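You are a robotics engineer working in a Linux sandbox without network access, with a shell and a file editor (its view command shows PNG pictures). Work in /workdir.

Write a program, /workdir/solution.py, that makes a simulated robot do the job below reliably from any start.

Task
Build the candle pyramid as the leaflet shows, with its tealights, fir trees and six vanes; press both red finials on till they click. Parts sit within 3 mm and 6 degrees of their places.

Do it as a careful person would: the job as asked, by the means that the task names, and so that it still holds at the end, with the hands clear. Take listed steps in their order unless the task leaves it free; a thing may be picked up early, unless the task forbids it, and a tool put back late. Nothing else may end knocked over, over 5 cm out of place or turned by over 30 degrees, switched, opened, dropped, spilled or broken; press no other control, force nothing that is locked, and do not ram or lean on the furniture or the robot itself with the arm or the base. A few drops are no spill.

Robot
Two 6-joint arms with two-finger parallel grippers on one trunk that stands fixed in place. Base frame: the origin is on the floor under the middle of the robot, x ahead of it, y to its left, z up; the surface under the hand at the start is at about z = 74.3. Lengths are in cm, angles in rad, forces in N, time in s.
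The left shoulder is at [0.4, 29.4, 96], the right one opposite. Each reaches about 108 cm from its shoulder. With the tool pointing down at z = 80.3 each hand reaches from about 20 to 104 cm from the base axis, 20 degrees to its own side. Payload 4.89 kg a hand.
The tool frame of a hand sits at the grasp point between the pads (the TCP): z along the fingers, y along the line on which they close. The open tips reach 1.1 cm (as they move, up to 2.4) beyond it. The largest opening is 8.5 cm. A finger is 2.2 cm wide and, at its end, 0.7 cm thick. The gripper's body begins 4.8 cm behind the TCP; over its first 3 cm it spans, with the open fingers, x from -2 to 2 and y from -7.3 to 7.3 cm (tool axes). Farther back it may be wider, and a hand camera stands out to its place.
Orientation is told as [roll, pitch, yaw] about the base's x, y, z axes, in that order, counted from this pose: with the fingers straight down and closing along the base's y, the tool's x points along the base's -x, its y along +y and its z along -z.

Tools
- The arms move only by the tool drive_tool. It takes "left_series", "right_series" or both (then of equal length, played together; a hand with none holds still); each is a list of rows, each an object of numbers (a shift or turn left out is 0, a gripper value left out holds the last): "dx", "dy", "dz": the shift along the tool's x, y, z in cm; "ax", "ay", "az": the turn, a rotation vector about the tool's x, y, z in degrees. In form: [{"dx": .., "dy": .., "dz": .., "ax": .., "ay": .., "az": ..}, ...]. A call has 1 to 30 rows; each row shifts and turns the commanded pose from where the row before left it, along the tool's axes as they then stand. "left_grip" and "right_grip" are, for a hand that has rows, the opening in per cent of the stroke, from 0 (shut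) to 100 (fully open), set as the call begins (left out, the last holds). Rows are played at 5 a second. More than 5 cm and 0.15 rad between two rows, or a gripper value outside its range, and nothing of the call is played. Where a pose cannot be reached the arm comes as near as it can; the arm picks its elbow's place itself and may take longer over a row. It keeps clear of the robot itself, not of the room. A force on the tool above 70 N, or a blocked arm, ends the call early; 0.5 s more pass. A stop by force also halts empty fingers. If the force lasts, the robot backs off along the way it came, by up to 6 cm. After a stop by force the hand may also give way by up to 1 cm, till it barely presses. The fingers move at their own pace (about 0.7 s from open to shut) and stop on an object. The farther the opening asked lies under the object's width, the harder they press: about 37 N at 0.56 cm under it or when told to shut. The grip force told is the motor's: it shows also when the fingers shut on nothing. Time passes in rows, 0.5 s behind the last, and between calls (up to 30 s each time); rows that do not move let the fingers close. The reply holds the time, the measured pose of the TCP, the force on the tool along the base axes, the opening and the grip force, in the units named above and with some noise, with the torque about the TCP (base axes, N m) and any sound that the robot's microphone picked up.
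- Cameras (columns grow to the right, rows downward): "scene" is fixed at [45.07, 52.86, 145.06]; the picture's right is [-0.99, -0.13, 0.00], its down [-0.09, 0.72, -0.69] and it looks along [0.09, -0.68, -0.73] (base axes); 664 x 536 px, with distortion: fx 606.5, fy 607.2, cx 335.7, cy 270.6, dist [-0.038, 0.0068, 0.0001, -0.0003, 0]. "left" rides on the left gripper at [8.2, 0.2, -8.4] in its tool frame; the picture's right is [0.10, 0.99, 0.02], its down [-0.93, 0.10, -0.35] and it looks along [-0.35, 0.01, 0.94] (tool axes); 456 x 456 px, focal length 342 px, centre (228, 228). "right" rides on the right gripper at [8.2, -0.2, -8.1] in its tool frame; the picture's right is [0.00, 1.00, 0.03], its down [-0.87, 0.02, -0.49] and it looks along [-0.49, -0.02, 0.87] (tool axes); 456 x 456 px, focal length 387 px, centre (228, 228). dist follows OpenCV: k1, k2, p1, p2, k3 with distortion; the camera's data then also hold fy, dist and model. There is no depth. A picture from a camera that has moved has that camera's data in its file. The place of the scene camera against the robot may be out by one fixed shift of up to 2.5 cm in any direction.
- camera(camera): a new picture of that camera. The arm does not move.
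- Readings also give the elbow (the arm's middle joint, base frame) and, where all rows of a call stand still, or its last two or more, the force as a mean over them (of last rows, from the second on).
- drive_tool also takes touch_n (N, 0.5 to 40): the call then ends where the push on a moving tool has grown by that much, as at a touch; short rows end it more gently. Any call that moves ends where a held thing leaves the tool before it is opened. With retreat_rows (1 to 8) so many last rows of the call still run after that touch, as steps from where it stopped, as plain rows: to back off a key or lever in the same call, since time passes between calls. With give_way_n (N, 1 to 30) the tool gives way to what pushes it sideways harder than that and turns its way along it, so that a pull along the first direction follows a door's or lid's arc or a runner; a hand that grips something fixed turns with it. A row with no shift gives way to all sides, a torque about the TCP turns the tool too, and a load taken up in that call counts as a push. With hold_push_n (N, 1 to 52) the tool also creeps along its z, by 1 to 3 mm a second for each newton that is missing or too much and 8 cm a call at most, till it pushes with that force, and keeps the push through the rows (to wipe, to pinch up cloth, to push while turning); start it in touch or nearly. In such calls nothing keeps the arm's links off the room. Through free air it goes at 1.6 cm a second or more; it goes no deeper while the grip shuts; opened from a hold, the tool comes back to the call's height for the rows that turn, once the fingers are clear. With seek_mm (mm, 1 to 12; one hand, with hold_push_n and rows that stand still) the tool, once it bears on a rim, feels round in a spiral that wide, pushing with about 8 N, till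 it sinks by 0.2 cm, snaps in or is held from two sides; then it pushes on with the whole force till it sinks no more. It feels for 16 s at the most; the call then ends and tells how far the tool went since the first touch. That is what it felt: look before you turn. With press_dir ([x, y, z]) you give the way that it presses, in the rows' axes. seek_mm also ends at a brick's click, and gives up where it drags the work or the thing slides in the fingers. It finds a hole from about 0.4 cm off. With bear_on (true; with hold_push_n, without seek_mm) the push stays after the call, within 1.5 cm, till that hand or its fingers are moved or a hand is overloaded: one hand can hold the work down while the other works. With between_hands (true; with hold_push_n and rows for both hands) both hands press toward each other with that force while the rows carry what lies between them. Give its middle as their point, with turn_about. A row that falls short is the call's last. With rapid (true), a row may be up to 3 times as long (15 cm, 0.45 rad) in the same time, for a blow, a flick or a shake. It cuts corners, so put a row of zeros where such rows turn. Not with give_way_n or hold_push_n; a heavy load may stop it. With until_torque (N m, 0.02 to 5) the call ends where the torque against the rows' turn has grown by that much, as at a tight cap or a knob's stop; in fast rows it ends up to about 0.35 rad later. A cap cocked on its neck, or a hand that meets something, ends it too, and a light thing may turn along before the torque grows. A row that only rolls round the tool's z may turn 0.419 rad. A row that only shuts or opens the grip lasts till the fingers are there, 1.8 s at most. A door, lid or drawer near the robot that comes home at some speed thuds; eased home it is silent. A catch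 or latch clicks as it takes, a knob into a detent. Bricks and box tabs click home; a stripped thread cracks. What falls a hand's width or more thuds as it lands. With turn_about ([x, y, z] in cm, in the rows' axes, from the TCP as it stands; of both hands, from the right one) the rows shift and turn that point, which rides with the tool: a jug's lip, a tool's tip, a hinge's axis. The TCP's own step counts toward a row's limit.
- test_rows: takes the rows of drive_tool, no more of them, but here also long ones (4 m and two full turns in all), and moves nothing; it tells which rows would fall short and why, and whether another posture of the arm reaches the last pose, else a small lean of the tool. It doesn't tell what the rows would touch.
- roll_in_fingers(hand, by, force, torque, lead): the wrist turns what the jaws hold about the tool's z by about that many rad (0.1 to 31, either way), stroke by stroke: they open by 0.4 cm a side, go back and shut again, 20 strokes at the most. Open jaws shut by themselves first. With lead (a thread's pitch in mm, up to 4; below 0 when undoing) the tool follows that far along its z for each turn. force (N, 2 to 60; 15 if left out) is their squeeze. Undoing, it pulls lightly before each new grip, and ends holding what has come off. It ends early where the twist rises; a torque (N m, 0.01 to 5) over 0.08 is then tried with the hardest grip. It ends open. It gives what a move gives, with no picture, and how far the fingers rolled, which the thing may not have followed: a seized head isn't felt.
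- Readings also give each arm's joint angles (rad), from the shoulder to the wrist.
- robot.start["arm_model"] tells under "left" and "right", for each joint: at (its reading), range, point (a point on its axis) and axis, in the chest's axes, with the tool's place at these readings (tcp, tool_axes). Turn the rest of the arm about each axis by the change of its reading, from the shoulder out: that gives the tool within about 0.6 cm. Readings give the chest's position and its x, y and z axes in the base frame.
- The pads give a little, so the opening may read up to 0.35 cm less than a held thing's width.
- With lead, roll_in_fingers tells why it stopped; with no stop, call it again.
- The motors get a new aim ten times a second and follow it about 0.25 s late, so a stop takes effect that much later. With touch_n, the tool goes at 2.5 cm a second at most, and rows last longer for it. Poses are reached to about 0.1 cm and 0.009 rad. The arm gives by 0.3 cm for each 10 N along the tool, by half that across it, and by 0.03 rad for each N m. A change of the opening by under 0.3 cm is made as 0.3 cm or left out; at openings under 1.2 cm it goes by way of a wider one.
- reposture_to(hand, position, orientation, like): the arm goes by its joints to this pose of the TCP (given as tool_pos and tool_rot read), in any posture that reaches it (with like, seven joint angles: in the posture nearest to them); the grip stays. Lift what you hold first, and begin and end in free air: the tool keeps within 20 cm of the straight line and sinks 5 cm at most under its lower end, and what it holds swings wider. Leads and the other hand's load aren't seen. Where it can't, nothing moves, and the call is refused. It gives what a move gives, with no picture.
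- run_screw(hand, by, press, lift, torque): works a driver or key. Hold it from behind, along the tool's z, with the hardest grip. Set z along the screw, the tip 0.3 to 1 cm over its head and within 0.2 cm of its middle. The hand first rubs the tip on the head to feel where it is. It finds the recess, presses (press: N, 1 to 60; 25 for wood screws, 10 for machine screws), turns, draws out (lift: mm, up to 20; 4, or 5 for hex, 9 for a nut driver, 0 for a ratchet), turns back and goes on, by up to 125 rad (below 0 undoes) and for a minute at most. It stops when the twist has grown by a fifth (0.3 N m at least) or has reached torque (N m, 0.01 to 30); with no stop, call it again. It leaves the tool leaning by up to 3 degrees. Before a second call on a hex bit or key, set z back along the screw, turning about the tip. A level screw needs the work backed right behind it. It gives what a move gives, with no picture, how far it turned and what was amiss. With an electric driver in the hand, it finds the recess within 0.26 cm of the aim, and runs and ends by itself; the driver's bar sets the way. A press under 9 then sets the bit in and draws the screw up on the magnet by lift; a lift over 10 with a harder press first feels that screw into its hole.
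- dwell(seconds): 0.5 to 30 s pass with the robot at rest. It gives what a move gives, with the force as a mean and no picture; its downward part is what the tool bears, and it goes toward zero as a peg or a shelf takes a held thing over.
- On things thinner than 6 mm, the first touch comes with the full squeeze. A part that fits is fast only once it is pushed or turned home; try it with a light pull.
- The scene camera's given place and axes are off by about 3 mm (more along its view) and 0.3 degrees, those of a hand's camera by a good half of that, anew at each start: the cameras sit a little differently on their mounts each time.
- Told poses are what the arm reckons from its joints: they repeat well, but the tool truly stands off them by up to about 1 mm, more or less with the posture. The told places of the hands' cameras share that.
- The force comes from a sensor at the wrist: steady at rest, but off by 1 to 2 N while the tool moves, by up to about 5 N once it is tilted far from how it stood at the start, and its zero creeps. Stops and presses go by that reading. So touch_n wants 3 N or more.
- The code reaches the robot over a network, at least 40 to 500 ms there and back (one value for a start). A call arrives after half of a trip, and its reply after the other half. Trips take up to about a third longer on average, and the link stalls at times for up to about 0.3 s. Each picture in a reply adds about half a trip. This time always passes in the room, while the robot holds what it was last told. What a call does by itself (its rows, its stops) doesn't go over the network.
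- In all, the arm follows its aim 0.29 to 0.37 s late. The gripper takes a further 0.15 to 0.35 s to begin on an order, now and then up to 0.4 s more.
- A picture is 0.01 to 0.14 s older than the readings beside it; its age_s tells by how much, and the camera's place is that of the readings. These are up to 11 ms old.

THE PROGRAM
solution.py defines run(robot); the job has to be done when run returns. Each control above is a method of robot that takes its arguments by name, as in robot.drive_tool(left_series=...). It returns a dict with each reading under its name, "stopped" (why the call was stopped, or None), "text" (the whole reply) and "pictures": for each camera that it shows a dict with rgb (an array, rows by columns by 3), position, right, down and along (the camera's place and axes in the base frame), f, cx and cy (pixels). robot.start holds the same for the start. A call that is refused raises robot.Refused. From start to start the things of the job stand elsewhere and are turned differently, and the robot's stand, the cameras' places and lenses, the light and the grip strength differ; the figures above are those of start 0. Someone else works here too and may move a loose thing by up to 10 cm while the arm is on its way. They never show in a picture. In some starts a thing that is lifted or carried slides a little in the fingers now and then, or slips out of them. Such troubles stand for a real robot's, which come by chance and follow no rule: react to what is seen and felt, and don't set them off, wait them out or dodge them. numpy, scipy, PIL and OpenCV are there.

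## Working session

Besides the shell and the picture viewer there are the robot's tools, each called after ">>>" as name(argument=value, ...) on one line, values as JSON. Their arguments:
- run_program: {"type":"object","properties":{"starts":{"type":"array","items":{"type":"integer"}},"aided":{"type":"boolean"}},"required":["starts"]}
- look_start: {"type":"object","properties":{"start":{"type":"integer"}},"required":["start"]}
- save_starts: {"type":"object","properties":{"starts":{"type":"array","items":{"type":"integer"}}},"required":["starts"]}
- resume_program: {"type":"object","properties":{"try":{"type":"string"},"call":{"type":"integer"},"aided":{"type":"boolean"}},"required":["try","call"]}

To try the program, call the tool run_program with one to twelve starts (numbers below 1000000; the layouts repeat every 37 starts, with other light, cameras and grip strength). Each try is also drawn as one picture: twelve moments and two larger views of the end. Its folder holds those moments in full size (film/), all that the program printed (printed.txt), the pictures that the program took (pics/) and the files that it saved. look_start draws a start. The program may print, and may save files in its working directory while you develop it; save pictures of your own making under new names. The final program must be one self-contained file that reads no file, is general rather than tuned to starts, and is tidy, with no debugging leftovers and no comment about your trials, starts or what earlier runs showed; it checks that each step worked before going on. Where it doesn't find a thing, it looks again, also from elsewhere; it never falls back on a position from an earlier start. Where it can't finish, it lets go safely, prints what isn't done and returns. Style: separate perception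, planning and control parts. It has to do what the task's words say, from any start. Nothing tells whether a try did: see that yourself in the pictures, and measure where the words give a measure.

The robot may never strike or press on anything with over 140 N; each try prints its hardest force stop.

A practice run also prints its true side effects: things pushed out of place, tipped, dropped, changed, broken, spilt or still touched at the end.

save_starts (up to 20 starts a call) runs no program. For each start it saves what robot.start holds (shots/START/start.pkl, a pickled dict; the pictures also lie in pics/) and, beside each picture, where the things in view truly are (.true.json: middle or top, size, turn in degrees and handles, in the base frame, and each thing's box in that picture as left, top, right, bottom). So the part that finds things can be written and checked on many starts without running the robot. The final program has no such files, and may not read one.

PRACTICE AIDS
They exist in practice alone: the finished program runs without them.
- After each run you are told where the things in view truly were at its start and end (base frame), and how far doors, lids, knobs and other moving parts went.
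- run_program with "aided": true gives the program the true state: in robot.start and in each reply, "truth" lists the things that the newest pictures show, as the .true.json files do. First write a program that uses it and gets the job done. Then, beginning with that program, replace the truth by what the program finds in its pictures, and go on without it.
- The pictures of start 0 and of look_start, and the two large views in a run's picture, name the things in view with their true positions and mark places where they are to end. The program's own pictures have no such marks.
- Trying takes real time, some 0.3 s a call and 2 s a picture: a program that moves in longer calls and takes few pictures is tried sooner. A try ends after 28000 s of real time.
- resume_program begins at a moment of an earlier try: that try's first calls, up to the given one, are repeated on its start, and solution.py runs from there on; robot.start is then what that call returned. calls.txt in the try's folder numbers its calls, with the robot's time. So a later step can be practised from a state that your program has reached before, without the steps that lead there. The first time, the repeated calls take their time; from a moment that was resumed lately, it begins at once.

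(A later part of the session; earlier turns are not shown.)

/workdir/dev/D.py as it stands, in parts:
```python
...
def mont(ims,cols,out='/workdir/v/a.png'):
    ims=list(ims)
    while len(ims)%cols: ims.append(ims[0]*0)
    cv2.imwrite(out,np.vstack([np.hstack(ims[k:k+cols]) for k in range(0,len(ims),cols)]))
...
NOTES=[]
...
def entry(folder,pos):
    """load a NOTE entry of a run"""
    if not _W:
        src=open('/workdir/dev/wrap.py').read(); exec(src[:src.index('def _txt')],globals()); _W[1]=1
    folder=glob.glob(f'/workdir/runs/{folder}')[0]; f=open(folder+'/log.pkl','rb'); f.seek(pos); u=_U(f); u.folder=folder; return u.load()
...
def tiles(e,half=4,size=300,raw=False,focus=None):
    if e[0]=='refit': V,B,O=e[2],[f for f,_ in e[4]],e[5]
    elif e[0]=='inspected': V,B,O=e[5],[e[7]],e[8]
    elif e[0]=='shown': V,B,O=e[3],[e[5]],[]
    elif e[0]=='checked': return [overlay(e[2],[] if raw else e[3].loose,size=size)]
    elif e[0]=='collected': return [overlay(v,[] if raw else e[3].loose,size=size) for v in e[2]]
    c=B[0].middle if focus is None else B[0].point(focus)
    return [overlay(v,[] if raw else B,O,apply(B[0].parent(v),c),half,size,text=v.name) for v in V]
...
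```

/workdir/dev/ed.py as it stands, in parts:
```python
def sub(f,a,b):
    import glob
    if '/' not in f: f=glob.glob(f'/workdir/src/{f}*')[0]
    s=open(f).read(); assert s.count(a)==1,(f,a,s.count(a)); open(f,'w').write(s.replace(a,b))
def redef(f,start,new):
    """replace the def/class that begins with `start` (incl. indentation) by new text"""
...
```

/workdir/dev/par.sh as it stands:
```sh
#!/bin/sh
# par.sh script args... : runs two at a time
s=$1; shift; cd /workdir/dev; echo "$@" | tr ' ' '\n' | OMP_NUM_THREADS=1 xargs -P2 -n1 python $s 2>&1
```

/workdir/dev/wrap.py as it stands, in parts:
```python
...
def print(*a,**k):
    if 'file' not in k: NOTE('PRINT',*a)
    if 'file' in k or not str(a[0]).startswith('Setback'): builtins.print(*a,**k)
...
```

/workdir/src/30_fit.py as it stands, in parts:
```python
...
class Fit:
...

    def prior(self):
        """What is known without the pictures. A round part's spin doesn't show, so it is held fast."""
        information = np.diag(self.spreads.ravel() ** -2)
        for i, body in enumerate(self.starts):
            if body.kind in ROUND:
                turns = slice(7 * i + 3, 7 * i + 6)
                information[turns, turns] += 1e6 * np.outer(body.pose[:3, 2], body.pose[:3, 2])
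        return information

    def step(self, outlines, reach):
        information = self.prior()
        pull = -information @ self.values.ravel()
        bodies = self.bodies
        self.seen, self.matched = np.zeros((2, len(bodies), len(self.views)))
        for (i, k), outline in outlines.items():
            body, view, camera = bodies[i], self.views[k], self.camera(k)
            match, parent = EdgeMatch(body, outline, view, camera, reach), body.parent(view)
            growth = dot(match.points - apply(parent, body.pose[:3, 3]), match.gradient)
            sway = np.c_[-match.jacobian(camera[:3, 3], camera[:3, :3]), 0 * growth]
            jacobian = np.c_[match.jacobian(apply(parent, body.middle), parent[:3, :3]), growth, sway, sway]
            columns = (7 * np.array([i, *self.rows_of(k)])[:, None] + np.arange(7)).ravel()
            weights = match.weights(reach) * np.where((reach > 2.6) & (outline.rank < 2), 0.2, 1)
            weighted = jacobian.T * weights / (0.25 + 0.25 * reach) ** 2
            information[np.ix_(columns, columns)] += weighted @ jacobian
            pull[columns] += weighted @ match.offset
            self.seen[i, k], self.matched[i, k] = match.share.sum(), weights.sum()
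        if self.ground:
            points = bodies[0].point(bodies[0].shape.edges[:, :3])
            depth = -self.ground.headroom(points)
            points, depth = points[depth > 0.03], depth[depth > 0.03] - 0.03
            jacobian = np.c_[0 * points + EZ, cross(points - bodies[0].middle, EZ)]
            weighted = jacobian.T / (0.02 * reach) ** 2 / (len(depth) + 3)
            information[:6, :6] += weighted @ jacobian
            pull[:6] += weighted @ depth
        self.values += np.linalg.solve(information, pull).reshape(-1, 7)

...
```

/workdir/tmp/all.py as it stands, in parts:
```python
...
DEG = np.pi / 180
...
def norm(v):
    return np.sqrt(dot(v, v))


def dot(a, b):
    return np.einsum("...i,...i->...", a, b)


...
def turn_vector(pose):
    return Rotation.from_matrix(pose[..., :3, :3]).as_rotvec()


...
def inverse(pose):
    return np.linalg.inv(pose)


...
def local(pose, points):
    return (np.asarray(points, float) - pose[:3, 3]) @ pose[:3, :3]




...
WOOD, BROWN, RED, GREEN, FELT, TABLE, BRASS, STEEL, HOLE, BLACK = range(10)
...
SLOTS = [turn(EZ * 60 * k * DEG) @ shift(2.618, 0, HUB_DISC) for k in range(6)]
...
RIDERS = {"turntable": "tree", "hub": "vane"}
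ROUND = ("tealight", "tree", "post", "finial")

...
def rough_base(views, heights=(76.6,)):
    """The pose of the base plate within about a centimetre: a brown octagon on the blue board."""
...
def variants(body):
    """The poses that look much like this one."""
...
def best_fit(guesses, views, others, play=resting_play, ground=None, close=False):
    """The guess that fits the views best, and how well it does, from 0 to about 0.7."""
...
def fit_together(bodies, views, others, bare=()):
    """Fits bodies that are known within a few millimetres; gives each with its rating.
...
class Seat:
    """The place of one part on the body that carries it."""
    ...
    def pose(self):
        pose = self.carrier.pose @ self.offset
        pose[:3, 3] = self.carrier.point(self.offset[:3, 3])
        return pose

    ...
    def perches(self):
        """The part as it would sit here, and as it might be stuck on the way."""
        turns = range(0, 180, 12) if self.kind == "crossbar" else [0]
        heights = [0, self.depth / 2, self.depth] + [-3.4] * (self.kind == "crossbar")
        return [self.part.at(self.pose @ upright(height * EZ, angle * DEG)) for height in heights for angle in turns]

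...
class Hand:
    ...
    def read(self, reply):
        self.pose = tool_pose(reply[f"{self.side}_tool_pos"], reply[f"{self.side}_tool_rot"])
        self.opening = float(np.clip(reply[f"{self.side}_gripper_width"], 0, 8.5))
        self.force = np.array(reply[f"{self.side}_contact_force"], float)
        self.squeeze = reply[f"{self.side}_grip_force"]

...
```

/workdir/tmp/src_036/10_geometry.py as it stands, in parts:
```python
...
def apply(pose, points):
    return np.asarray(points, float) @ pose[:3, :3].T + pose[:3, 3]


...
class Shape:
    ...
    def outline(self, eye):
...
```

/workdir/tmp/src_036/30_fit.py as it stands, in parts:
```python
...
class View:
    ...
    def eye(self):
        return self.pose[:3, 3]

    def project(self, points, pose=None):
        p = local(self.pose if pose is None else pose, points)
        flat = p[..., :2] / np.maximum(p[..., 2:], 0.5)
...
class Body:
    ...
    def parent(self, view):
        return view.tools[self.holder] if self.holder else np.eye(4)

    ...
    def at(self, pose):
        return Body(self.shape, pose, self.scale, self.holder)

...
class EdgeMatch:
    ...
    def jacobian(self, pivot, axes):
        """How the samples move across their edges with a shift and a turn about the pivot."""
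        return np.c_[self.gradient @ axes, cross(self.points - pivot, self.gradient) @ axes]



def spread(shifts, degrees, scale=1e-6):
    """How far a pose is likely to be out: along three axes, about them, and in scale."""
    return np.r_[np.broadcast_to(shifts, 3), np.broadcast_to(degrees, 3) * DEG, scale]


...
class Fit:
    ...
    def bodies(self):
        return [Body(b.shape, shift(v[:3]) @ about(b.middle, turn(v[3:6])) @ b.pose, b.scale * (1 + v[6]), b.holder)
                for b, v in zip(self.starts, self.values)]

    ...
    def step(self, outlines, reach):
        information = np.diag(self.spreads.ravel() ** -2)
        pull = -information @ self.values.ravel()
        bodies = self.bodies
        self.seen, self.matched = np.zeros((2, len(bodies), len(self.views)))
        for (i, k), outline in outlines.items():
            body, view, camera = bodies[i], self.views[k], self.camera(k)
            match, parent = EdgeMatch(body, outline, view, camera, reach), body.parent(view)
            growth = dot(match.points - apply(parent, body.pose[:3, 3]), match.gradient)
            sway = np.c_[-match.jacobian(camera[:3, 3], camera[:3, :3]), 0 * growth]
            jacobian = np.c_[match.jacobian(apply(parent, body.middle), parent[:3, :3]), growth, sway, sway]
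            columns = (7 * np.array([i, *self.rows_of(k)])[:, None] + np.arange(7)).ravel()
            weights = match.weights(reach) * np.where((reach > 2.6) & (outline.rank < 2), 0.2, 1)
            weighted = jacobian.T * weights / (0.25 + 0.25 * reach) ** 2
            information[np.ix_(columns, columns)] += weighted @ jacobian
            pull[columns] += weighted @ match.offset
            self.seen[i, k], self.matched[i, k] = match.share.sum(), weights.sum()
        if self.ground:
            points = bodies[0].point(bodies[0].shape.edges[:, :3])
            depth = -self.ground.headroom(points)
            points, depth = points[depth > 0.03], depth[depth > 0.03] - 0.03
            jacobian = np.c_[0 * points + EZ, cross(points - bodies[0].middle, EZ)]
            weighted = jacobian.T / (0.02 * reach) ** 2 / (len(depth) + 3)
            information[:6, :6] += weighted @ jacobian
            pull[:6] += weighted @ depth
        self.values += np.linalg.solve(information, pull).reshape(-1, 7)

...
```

View /workdir/v/a.png

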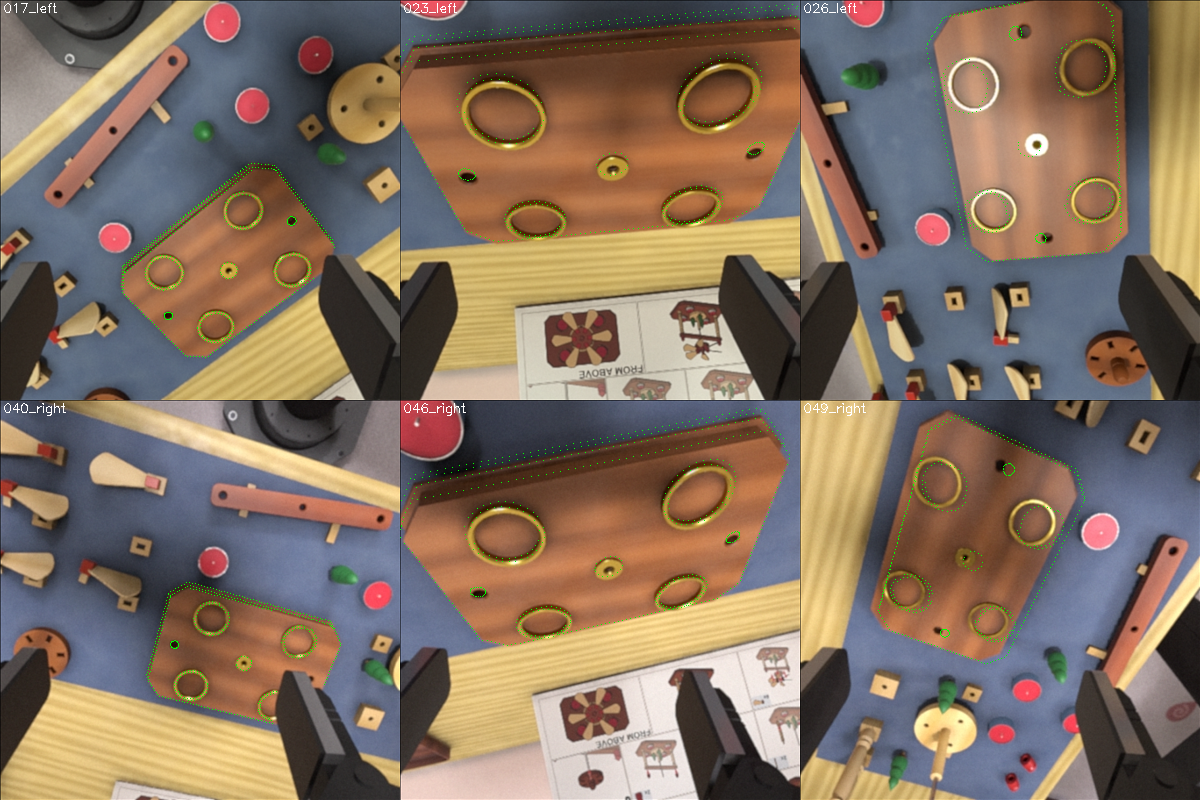

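```bash
cd /workdir; for f in runs/0[23][0-9]_*/log.txt; do n=$(echo $f | cut -c6-8); [ $n -ge 026 ] && grep -m1 " collected " $f | grep -v "{}" | sed "s#^#$f #" | cut -c6-140; done; cd dev; cat > q.py <<'E'
from D import *
F=[f for f in sorted(glob.glob('/workdir/runs/0[23]*/log.txt')) if int(f.split('/')[3][:3])>=26]
seen={}
for f in F: seen[f.split('start')[1]]=f
for f in list(seen.values())[int(sys.argv[1])::2]:
    run=f.split('/')[3]
    l=[l for l in open(f) if ' calibrated ' in l]
    if not l: continue
    V=entry(run,int(l[0].split()[0]))[2]
    st=[l for l in open(f) if ' collected ' in l]
    b=entry(run,int(st[0].split()[0]))[3].base
    r=rough_base(V, np.arange(73.5, 79, 1.0))
    print(run[3:],local(r,b.pose[:3,3]).round(1),(turn_vector(inverse(r)@b.pose)[2]/DEG).round(1),round(b.scale,2),end=' | ')
E
./par.sh q.py 0 1 | sed 's/_start//g; s/  */ /g'
```

```text
038_start1135/log.txt 28351 101 161 collected {'crossbar': 1, 'post': 1, 'tealight': 2, 'tree': 2, 'finial': 2}
26 [0.2 0.5 0.7] -0.8 0.99 | 28 [-0. 0.3 0.7] -0.8 0.97 | 33 [0.3 0.2 0.5] 0.3 0.97 | 4 [-0.1 0.5 0.8] -0.9 0.98 | 19 [-0.4 0.6 1.1] 0.5 0.99 | 25 [ 0. 1.4 -0.6] -1.1 1.03 | 36 [-0.3 0.1 -0.4] 0.7 1.0 | 1 [0.1 0.1 0.8] -1.2 0.97 | 452 [ 0.2 1.3 -0.2] 1.9 1.01 | 562 [ 0.1 1.2 -0.1] 1.2 1.03 | 788 [ 0.1 0.4 -0.1] -0.5 0.98 | 902 [0.3 0.9 0.3] -0.2 1.01 | 1016 [0.2 0.4 0.4] -0.2 0.96 | 223 [0.1 0.6 0.7] 0.8 0.97 | 1021 [0.1 0.1 0.1] -0.2 0.97 | 1135 [-0. 1.4 -0.3] -0.9 1.03 | 1356 [0.2 0.5 0.4] -0.1 0.98 | 12 [-0.1 0.5 0. ] -1.6 0.99 | 27 [-0.1 0.5 -0.6] -1.0 1.01 | 3 [-0.1 0.4 1. ] -0.5 0.97 | 34 [ 0.1 0.3 -0.1] 0.8 0.98 | 18 [-0.1 0.4 -0. ] 1.1 1.01 | 20 [0. 0.4 0.8] -0.9 0.99 | 35 [-0.1 1.1 0.2] -1.1 1.02 | 0 [ 0.3 1.1 -0.3] 0.6 1.02 | 2 [ 0.2 1.2 -0.1] 1.0 1.0 | 449 [ 0. 0.3 -0.3] 1.3 1.01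 | 675 [-0.1 0.2 0.4] 0.3 0.99 | 793 [0.4 0.2 0.5] 0.7 0.97 | 1001 [ 0.1 0.9 -0.1] 1.1 1.0 | 111 [-0.1 0.4 -0.3] 0.6 1.01 | 336 [ 0. -0. 0.1] -0.4 0.97 | 1131 [-0.2 -0.1 0.9] 2.2 0.97 | 1244 [0.2 0.3 0.5] 1.0 0.96 | 906 [-0.2 0.4 -0. ] 1.1 1.01 | 
```

```bash
cd /workdir; awk '$3>=1770 && $3<=1895' runs/038_start1244/log.txt | grep -v -E " there | miss |checked" | cut -c1-170
```

```text
2011924 941 1770 route left 1.80 14
2011965 943 1774 route right 1.80 16
2012007 946 1779 route right 1.80 20
2012049 949 1784 route right 1.80 15
2012091 951 1789 refit tealight 0.54 [0.00 0.04 -0.00] [1.86 -0.69 0.00] base 0.61 [0.00 0.01 -0.01] [0.03 -0.02 -0.06]
2021919 951 1789 placed tealight [-0.01 0.07 0.03] [1.78 -1.48 -0.00]
2022168 951 1789 refit tealight 0.48 [0.02 0.01 0.01] [-1.71 -1.52 -0.00] base 0.61 [0.00 0.00 0.00] [0.00 -0.01 -0.00]
2031996 951 1789 placed tealight [0.03 -0.08 0.03] [-1.36 -2.39 -0.00]
2032245 951 1789 refit tealight 0.56 [-0.02 -0.01 0.00] [-0.47 0.43 0.00] base 0.61 [-0.00 -0.00 -0.00] [0.01 -0.01 -0.01]
2042073 951 1789 placed tealight [0.06 -0.03 0.07] [-0.16 0.52 -0.00]
2042322 951 1789 refit tealight 0.53 [-0.02 -0.08 -0.08] [-1.04 0.67 0.01] base 0.61 [0.00 -0.00 0.00] [0.01 0.00 0.00]
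2052150 951 1789 placed tealight [0.06 -0.08 -0.03] [-0.79 1.02 -0.00]
2052399 951 1789 refit turntable 0.65 [0.05 0.03 0.08] [-0.07 0.18 -6.42] base 0.62 [-0.00 0.00 -0.00] [-0.01 -0.01 -0.00]
2062236 951 1789 placed turntable [0.03 -0.01 -0.01] [0.01 0.08 0.00]
2062486 951 1789 refit post 0.53 [0.01 -0.03 0.01] [0.05 0.14 -0.00] base 0.61 [0.00 0.00 0.00] [0.01 0.01 0.00]
2072320 951 1789 placed post [0.07 0.00 -0.02] [0.05 0.02 -0.00]
2072565 951 1789 refit post 0.50 [0.01 0.04 0.03] [0.03 0.03 -0.00] base 0.61 [-0.00 -0.00 0.00] [0.00 0.00 -0.00]
2082399 951 1789 placed post [0.01 0.02 -0.01] [0.01 0.01 -0.00]
2082644 951 1789 refit crossbar 0.50 [0.01 0.05 -0.03] [-1.06 0.13 -0.10] base 0.61 [-0.00 -0.00 -0.01] [0.01 0.00 0.01]
2092481 951 1789 placed crossbar [0.01 -0.01 -0.05] [-0.34 0.03 0.07]
2092730 951 1789 refit tree 0.49 [-0.01 0.11 -0.00] [-0.05 0.83 -0.00] turntable 0.66 [-0.01 0.01 -0.04] [-0.01 -0.00 -2.94]
2102561 951 1789 placed tree [0.02 0.00 0.05] [-0.16 0.60 0.00]
2102806 951 1789 refit tree 0.45 [0.10 0.10 -0.01] [-0.47 -0.29 0.00] turntable 0.66 [-0.00 0.00 -0.00] [0.01 0.04 -3.37]
2112637 951 1789 placed tree [0.03 -0.01 0.01] [-0.31 -0.01 -0.00]
2112882 951 1789 refit tree 0.49 [0.03 0.02 0.03] [-0.23 -0.37 0.00] turntable 0.66 [0.00 -0.00 0.00] [-0.01 -0.04 -3.49]
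2122713 951 1789 placed tree [0.01 0.00 0.05] [-0.20 0.59 0.00]
2122958 951 1789 refit hub 0.58 [-0.06 -0.17 -0.01] [0.57 -0.33 -4.54] turntable 0.66 [0.00 -0.00 -0.01] [0.00 0.01 -1.61]
2132795 951 1789 placed hub [0.01 -0.05 -0.02] [0.57 -0.12 -0.00]
2133039 951 1789 refit finial 0.47 [0.01 0.01 -0.02] [-0.54 0.26 -0.00] post 0.53 [0.01 -0.01 -0.02] [-0.01 0.03 -0.00]
2142870 951 1789 placed finial [-0.01 0.00 0.02] [-0.72 -0.30 -0.00]
2143117 951 1789 refit finial 0.55 [0.03 0.02 -0.01] [0.00 0.52 0.00] post 0.50 [-0.00 0.03 -0.02] [-0.00 0.04 -0.00]
2152948 951 1789 placed finial [-0.01 -0.01 0.02] [-0.26 -0.25 -0.00]
2153195 951 1789 refit vane 0.62 [-0.02 0.19 -0.05] [-1.71 0.35 4.45] hub 0.56 [0.00 -0.01 -0.01] [0.21 -0.03 0.01]
2163017 951 1789 placed vane [0.09 -0.00 0.10] [-0.14 2.98 -0.05]
2163262 951 1789 refit vane 0.25 [0.03 0.05 -0.10] [5.91 2.17 2.71] hub 0.59 [0.02 0.03 0.02] [-0.18 -0.19 -0.47]
2173084 951 1789 placed vane [0.22 -0.00 0.02] [10.69 -1.34 -3.53]
2173329 951 1789 route left 1.80 12
2173370 954 1797 route left 1.80 15
2173411 957 1802 route left 1.80 15
2173452 960 1807 refit hub 0.56 [-0.00 0.00 -0.05] [0.25 -0.30 -8.14]
2182015 960 1807 inspected vane 0.26 2.19 1.78
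2190482 960 1807 placed vane [0.14 0.00 0.55] [-1.50 -0.39 7.98]
2190727 960 1807 PRINT A vane has left its place.
2190778 960 1807 refit vane 0.50 [0.04 0.07 0.02] [1.58 0.14 1.81] hub 0.45 [0.01 0.02 0.04] [-0.48 -0.05 -0.49]
2200600 960 1807 placed vane [0.11 -0.00 0.09] [1.29 2.36 0.14]
2200845 960 1807 refit vane 0.55 [-0.01 0.00 -0.00] [0.69 -0.31 1.03] hub 0.46 [0.00 -0.00 -0.00] [-0.12 -0.01 -2.02]
2210667 960 1807 placed vane [0.08 0.00 0.10] [-0.04 2.60 2.40]
2210912 960 1807 refit vane 0.61 [0.01 0.16 -0.01] [0.31 0.06 2.21] hub 0.44 [-0.00 0.01 -0.01] [-0.05 -0.20 0.14]
2220734 960 1807 placed vane [0.09 -0.00 0.09] [-0.19 3.05 -0.04]
2220979 960 1807 refit vane 0.56 [0.02 0.18 -0.01] [0.29 1.44 2.84] hub 0.47 [0.01 0.01 0.01] [0.18 0.16 -0.22]
2230801 960 1807 placed vane [0.11 -0.00 0.10] [0.62 3.25 0.11]
2231046 960 1807 state
2273951 960 1807 route right 1.80 17
2273993 963 1815 route right 1.80 11
2274035 966 1819 inspected vane 0.30 0.78 3.01
2281583 966 1819 pickup vane left 15.19 2.46 26.04 [80.39 6.54 97.07]
2281849 966 1819 route right 1.80 19
2281891 968 1826 route left 1.80 23
2292360 974 1839 gripped False 2.46 2.52 89.60 [0.90 -0.80 0.50]
2292594 976 1841 refit vane 0.40 [-0.15 -0.07 0.18] [2.45 3.88 1.92]
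2299373 976 1841 route left 1.80 12
2299414 979 1848 route right 1.80 12
2299456 982 1852 route right 1.80 11
2299498 985 1855 refit vane 0.50 [0.08 0.04 -0.09] [-0.68 1.76 0.61]
2308128 985 1855 route left 1.80 3
2308169 987 1860 route right 1.80 29
2308211 991 1866 refit vane 0.51 [0.01 0.02 0.00] [0.28 -0.14 -0.04]
2317527 994 1874 gripped False 0.23 0.28 86.80 [0.40 0.50 -1.30]
2317761 997 1877 refit vane 0.48 [-0.01 0.00 -0.01] [1.55 1.31 -2.28]
2324541 997 1877 route right 1.80 15
2324583 999 1882 turning hub -90.00 17
2324721 999 1882 route left 1.80 19
2324762 1002 1889 refit hub 0.07 [-0.16 0.25 -0.41] [0.00 3.27 1.74]
2331556 1002 1889 PRINT Setback: the hub is not clearly seen in its place.
2331631 1004 1892 route right 1.80 6
2331673 1006 1894 route left 1.80 14
```

```bash
cd /workdir/dev; grep "placed vane" ../runs/038_start1244/log.txt | head -6; cat > q.py <<'E'
from D import *
run='038_start1244'
ims=tiles(entry(run,2163262),half=7,size=330)+tiles(entry(run,2182015),half=7,size=330)+tiles(entry(run,2274035),half=7,size=330)+tiles(entry(run,2292594),half=9,size=330)+tiles(entry(run,2299498),half=12,size=330)[1:]
mont(ims,4)
E
OMP_NUM_THREADS=1 python q.py
```

```text
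1375802 607 1118 placed vane [0.22 0.00 0.13] [4.51 -2.96 -5.50]
1491528 666 1238 placed vane [0.09 0.00 0.09] [-0.17 2.68 0.52]
1622259 731 1362 placed vane [0.09 -0.00 0.10] [-0.65 2.91 1.41]
1753019 801 1498 placed vane [0.07 -0.00 0.10] [-0.46 3.02 1.52]
1882279 867 1632 placed vane [0.09 0.00 0.11] [0.14 2.06 0.96]
2011514 931 1749 placed vane [0.10 0.00 0.14] [1.56 2.67 -0.15]
```

View /workdir/v/a.png

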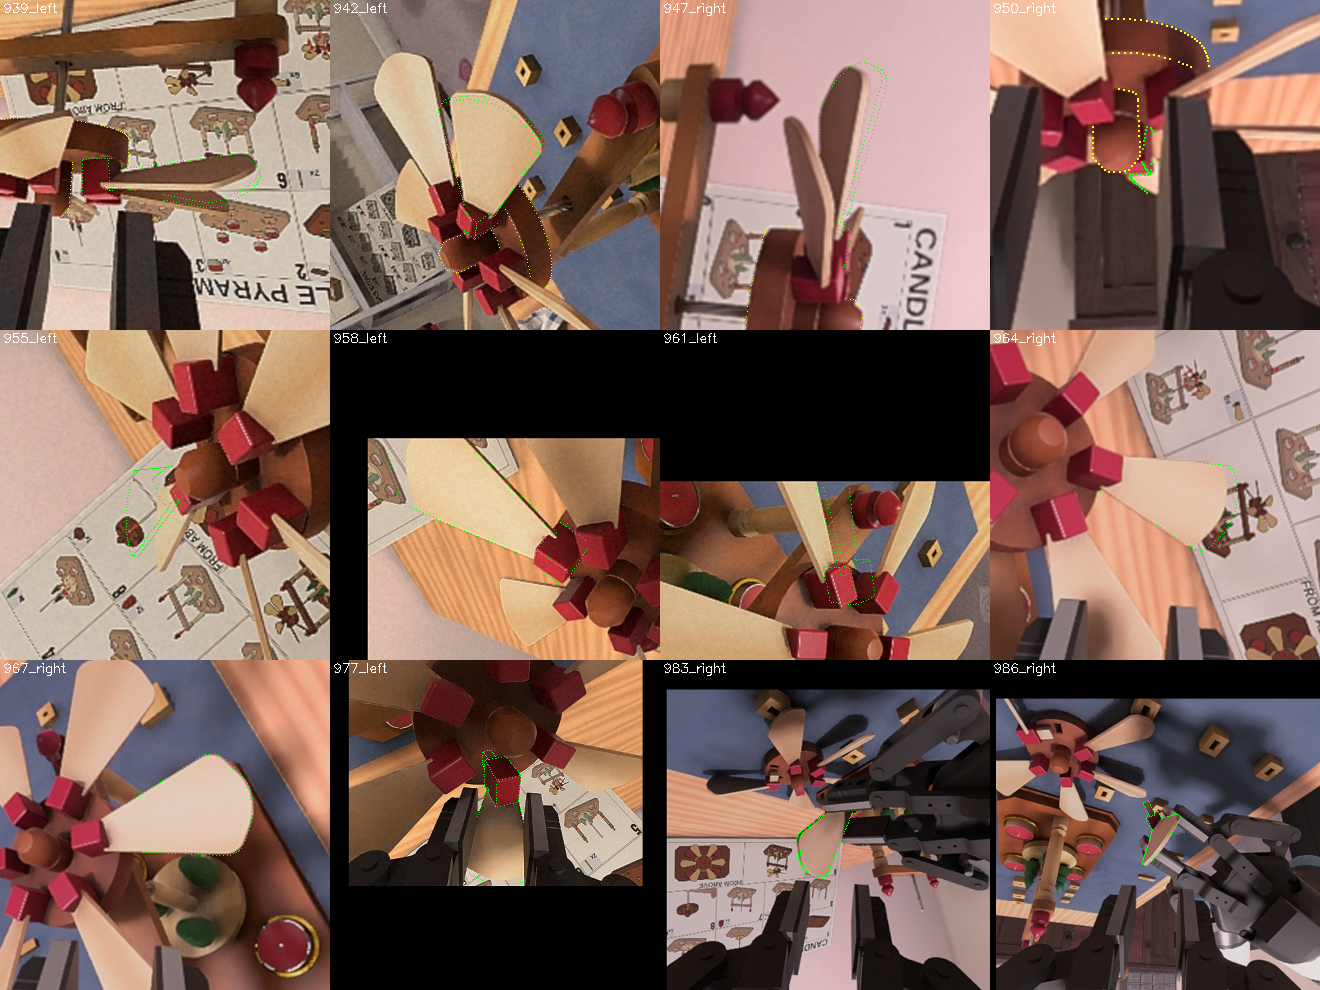

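```bash
cd /workdir; sed -n '/^class Outline/,/^class Fit/p' src/30_fit.py | head -90; grep -n "^class \|^def " src/10_geometry.py | tail -12; sed -n '/^class Shape/,$p' src/10_geometry.py; sed -n '/^def spun_onto_holes/,/^def /p' src/40_find.py; grep -n "^HOLES" src/*.py
```

```text
107:def along(a, b, spacing):
114:def round_angles(radius, spacing):
119:def rectangle(half_x, half_y):
123:def mirrored(quarter):
129:def edge_rows(points, steps, first, second, paint):
135:class Lathe:
207:class Ring(Lathe):
225:class Prism:
280:def round_hole(centre, radius, facing=1.0):
288:def slot(pose, half_x, half_y):
296:class Outline:
308:class Shape:
class Shape:
    """A rigid thing made of solids, with the rims of its holes."""

    def __init__(self, solids, holes=(), spacing=0.2):
        self.solids, self.holes, self.spacing = solids, list(holes), spacing

    @cached_property
    def edges(self):
        return np.vstack([e for s in self.solids for e in s.edges(self.spacing)] + self.holes)

    @cached_property
    def flanks(self):
        return np.array([f for s in self.solids for f in s.flanks(self.spacing)]).reshape(-1, 9)

    @cached_property
    def skin(self):
        """Samples of the outer surface: place, normal, paint."""
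        rows = np.vstack([r for s in self.solids for r in s.skin(2.5 * self.spacing)])
        return rows[self.distance(rows[:, :3] + 0.02 * rows[:, 3:6]) > 0]

    @cached_property
    def hulls(self):
        return [hull for solid in self.solids for hull in solid.hulls()]

    @cached_property
    def bounds(self):
        points = np.vstack([self.edges[:, :3], self.skin[:, :3]])
        return points.min(0), points.max(0)

    @cached_property
    def middle(self):
        return np.mean(self.bounds, 0)

    @cached_property
    def radius(self):
        return norm(self.skin[:, :3] - self.middle).max() + self.spacing

    def distance(self, points):
        return np.min([s.distance(points) for s in self.solids], 0)

    def blocks(self, points, eye, grow=-0.015):
        hidden = np.zeros(len(points), bool)
        for solid in self.solids:
            hidden |= solid.blocks(points, eye, grow)
        return hidden

    def outline(self, eye):
        e = self.edges
        to_eye = unit(eye - e[:, :3])
        facing = np.sort([dot(to_eye, e[:, 6:9]), dot(to_eye, e[:, 9:12])], 0)
        rim = (facing[1] > 0) & (facing[0] <= 0)
        keep = rim | (facing[0] > 0.2) & (dot(e[:, 6:9], e[:, 9:12]) < 0.5)
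        keep |= (e[:, 12] == HOLE) & (facing[1] > 0)
        e = e[keep]
        sharp = (e[:, :3], e[:, 3:6], e[:, 6:9] + e[:, 9:12], e[:, 12].astype(int), rim[keep])
        seen = Outline(*map(np.concatenate, zip(sharp, *self.limbs(eye))))
        seen = seen[~self.blocks(seen.points, eye)]
        aside = unit(cross(seen.steps, seen.points - eye))
        past = seen.points + 0.06 * aside * np.sign(dot(aside, seen.outward))[:, None]
        seen.rank = seen.rank * (2 - self.blocks(past + 30 * unit(past - eye), eye))
        return seen

    def limbs(self, eye):
        """Where the round surfaces turn away from the eye, on either side."""
        f = self.flanks
        off = eye[:2] - f[:, 6:8]
        cosine = (f[:, 0] - f[:, 5] * (eye[2] - f[:, 1]) / f[:, 4]) / np.maximum(norm(off), 1e-9)
        keep = abs(cosine) < 0.98
        f, off = f[keep], off[keep]
        for sign in (1, -1):
            out = heading(np.arctan2(off[:, 1], off[:, 0]) + sign * np.arccos(cosine[keep]))
            points, steps, normals = (f[:, [k]] * out + f[:, [k + 1]] * EZ for k in (0, 2, 4))
            points[:, :2] += f[:, 6:8]
            yield points, steps, normals, f[:, 8].astype(int), np.ones(len(f), bool)

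def spun_onto_holes(body, views, others):
    """The body turned about its axis, as little as need be, so that its holes lie on dark spots."""
    holes, period = HOLES[body.kind]
    angles = np.linspace(-0.5, 0.5, 61) * period * DEG
    poses = np.array([body.pose @ turn(EZ * angle) for angle in angles])
    darkness = -0.01 * abs(angles)
    for view in views:
        points = apply(body.parent(view), carried(poses, body.scale * np.array(holes))).reshape(-1, 3)
        pixels = view.project(points)
        seen = view.shows(pixels)
        for other in [body, *others, *view.fingers]:
            seen[seen] = ~other.hides(points[seen], view, -0.02 if other is body else 0.3)
        if seen.any():
            light = sample(cv2.GaussianBlur(view.channels[..., 0], (0, 0), 1), pixels)
            darkness += (seen * np.maximum(0.85 - light / np.median(light[seen]), 0)).reshape(len(poses), -1).sum(1)
    return body.at(poses[darkness.argmax()])


def variants(body):
src/40_find.py:123:HOLES = {"turntable": (TREE_HOLES, 120), "hub": ([apply(pose, x * EX) for pose in SLOTS for x in (-0.25, 0.25)], 60)}
```

```bash
cd /workdir; sed -n 294,306p src/10_geometry.py; grep -n "def prior" src/30_fit.py; cd dev; cat > e.py <<'E'
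from ed import *
sub('20','''ROUND = ("tealight", "tree", "post", "finial")''','''ROUND = ("tealight", "turntable", "tree", "post", "finial", "hub")''')
redef('30','    def prior(','')
s=open('/workdir/src/30_fit.py').read().replace('        return self\n\n\n    def step','        return self\n\n    def step'); open('/workdir/src/30_fit.py','w').write(s)
sub('30','''        information = self.prior()
''','''        information = np.diag(self.spreads.ravel() ** -2)
''')
sub('30','''            jacobian = np.c_[match.jacobian(apply(parent, body.middle), parent[:3, :3]), growth, sway, sway]
''','''            jacobian = np.c_[match.jacobian(apply(parent, body.middle), parent[:3, :3]), growth, sway, sway]
            if body.kind in ROUND:  # Only its holes show how a round part is spun.
                axis = body.pose[:3, 2]
                jacobian[outline.paint != HOLE, 3:6] @= np.eye(3) - np.outer(axis, axis)
''')
E
python -c "import numpy; print(numpy.__version__)"
```

```text
@dataclass
class Outline:
    """Edge samples that an eye sees. rank: 0 crease, 1 rim before the thing itself, 2 silhouette."""
    points: np.ndarray
    steps: np.ndarray
    outward: np.ndarray
    paint: np.ndarray
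    rank: np.ndarray

    def __getitem__(self, keep):
        return Outline(*(column[keep] for column in vars(self).values()))

254:    def prior(self):
2.3.5
```

```bash
cd /workdir/dev; python - <<'E'
s=open('e.py').read()
s=s.replace('''                axis = body.pose[:3, 2]
                jacobian[outline.paint != HOLE, 3:6] @= np.eye(3) - np.outer(axis, axis)
''','''                axis = body.pose[:3, 2]
                jacobian[:, 3:6] -= np.outer((outline.paint != HOLE) * dot(jacobian[:, 3:6], axis), axis)
''')
open('e.py','w').write(s)
E
python e.py; sed -n 244,262p ../src/30_fit.py; cat > q.py <<'E'
from D import *
run='038_start1244'
e=entry(run,2173452); views,bodies,fits,others=e[2],e[3],e[4],e[5]
new=fit_together(list(bodies),views,others,[])
print('hub',new[0][1],turn_vector(inverse(bodies[0].pose)@new[0][0].pose)/DEG)
hub=new[0][0]
e=entry(run,2182015); _,kind,rating,ap,tl,views,part,found,others=e
seats=[Seat('vane',hub,o,part) for o in SLOTS]; seat=min(seats,key=lambda s:norm(s.pose[:3,3]-part.pose[:3,3]))
others=[o for o in others if o.kind not in('hub','vane')]+[hub]+[part.at(s.pose) for s in seats if s is not seat]
guesses = [guess for perch in seat.perches() for guess in variants(perch)]
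f,r=best_fit(guesses, views, others, lambda _: spread(0.4, 8), close=True); part.pose=f.pose
print(r,seat.is_met,NOTES[-1])
e=entry('036_start449',888132); _,kind,rating,ap,tl,views,part,found,others=e
print(best_fit(variants(part),views,others,ground=entry('036_start449',877055)[3],close=True)[1])
e=entry(run,[int(l.split()[0]) for l in open(f'/workdir/runs/{run}/log.txt') if ' 1118 refit' in l][0]); print(e[1])
mont(tiles(e,half=7,size=450),2)
E
OMP_NUM_THREADS=1 python q.py; awk '$3>=1085 && $3<=1120' ../runs/038_start1244/log.txt | grep -v -E " route | there |checked" | cut -c1-170
```

```text
        return {key: outline for key, outline in seen.items() if len(outline.points) > 3}

    def run(self, *stages):
        """Each stage lists the reaches, in pixels, of steps that share one set of outlines."""
        for reaches in stages:
            outlines = self.outlines()
            for reach in reaches:
                self.step(outlines, reach)
        return self

    def step(self, outlines, reach):
        information = np.diag(self.spreads.ravel() ** -2)
        pull = -information @ self.values.ravel()
        bodies = self.bodies
        self.seen, self.matched = np.zeros((2, len(bodies), len(self.views)))
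        for (i, k), outline in outlines.items():
            body, view, camera = bodies[i], self.views[k], self.camera(k)
            match, parent = EdgeMatch(body, outline, view, camera, reach), body.parent(view)
            growth = dot(match.points - apply(parent, body.pose[:3, 3]), match.gradient)
hub 0.5712740187883503 [ 0.13 -0.3   0.02]
0.5086389599395607 True ('placed', 'vane', array([0.15, 0.  , 0.1 ]), array([ 0.4 ,  3.14, -0.69]))
0.6784613214133891
[('vane', np.float64(0.2496404588301982), array([0.29, 0.28, 0.04]), array([ 4.32, -0.54,  0.49])), ('hub', np.float64(0.5393319244100134), array([ 0.02, -0.03,  0.02]), array([-2.36,  0.82,  3.76]))]
1351159 588 1086 refit vane 0.45 [0.05 -0.07 -0.02] [1.34 1.41 -2.74]
1358072 598 1106 refit vane 0.46 [0.00 0.09 0.05] [-0.48 -1.34 2.71] hub 0.52 [0.01 -0.03 0.02] [0.03 -0.08 -0.51]
1367050 599 1109 miss [-0.06 0.03 0.06]
1367231 600 1110 miss [-0.06 0.04 0.08]
1367412 601 1111 miss [0.10 0.07 -0.04]
1367593 603 1115 felt False 1.62 -0.06 [2.90 -0.30 4.00]
1367825 607 1118 refit vane 0.25 [0.29 0.28 0.04] [4.32 -0.54 0.49] hub 0.54 [0.02 -0.03 0.02] [-2.36 0.82 3.76]
1375802 607 1118 placed vane [0.22 0.00 0.13] [4.51 -2.96 -5.50]
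1376047 607 1118 state
```

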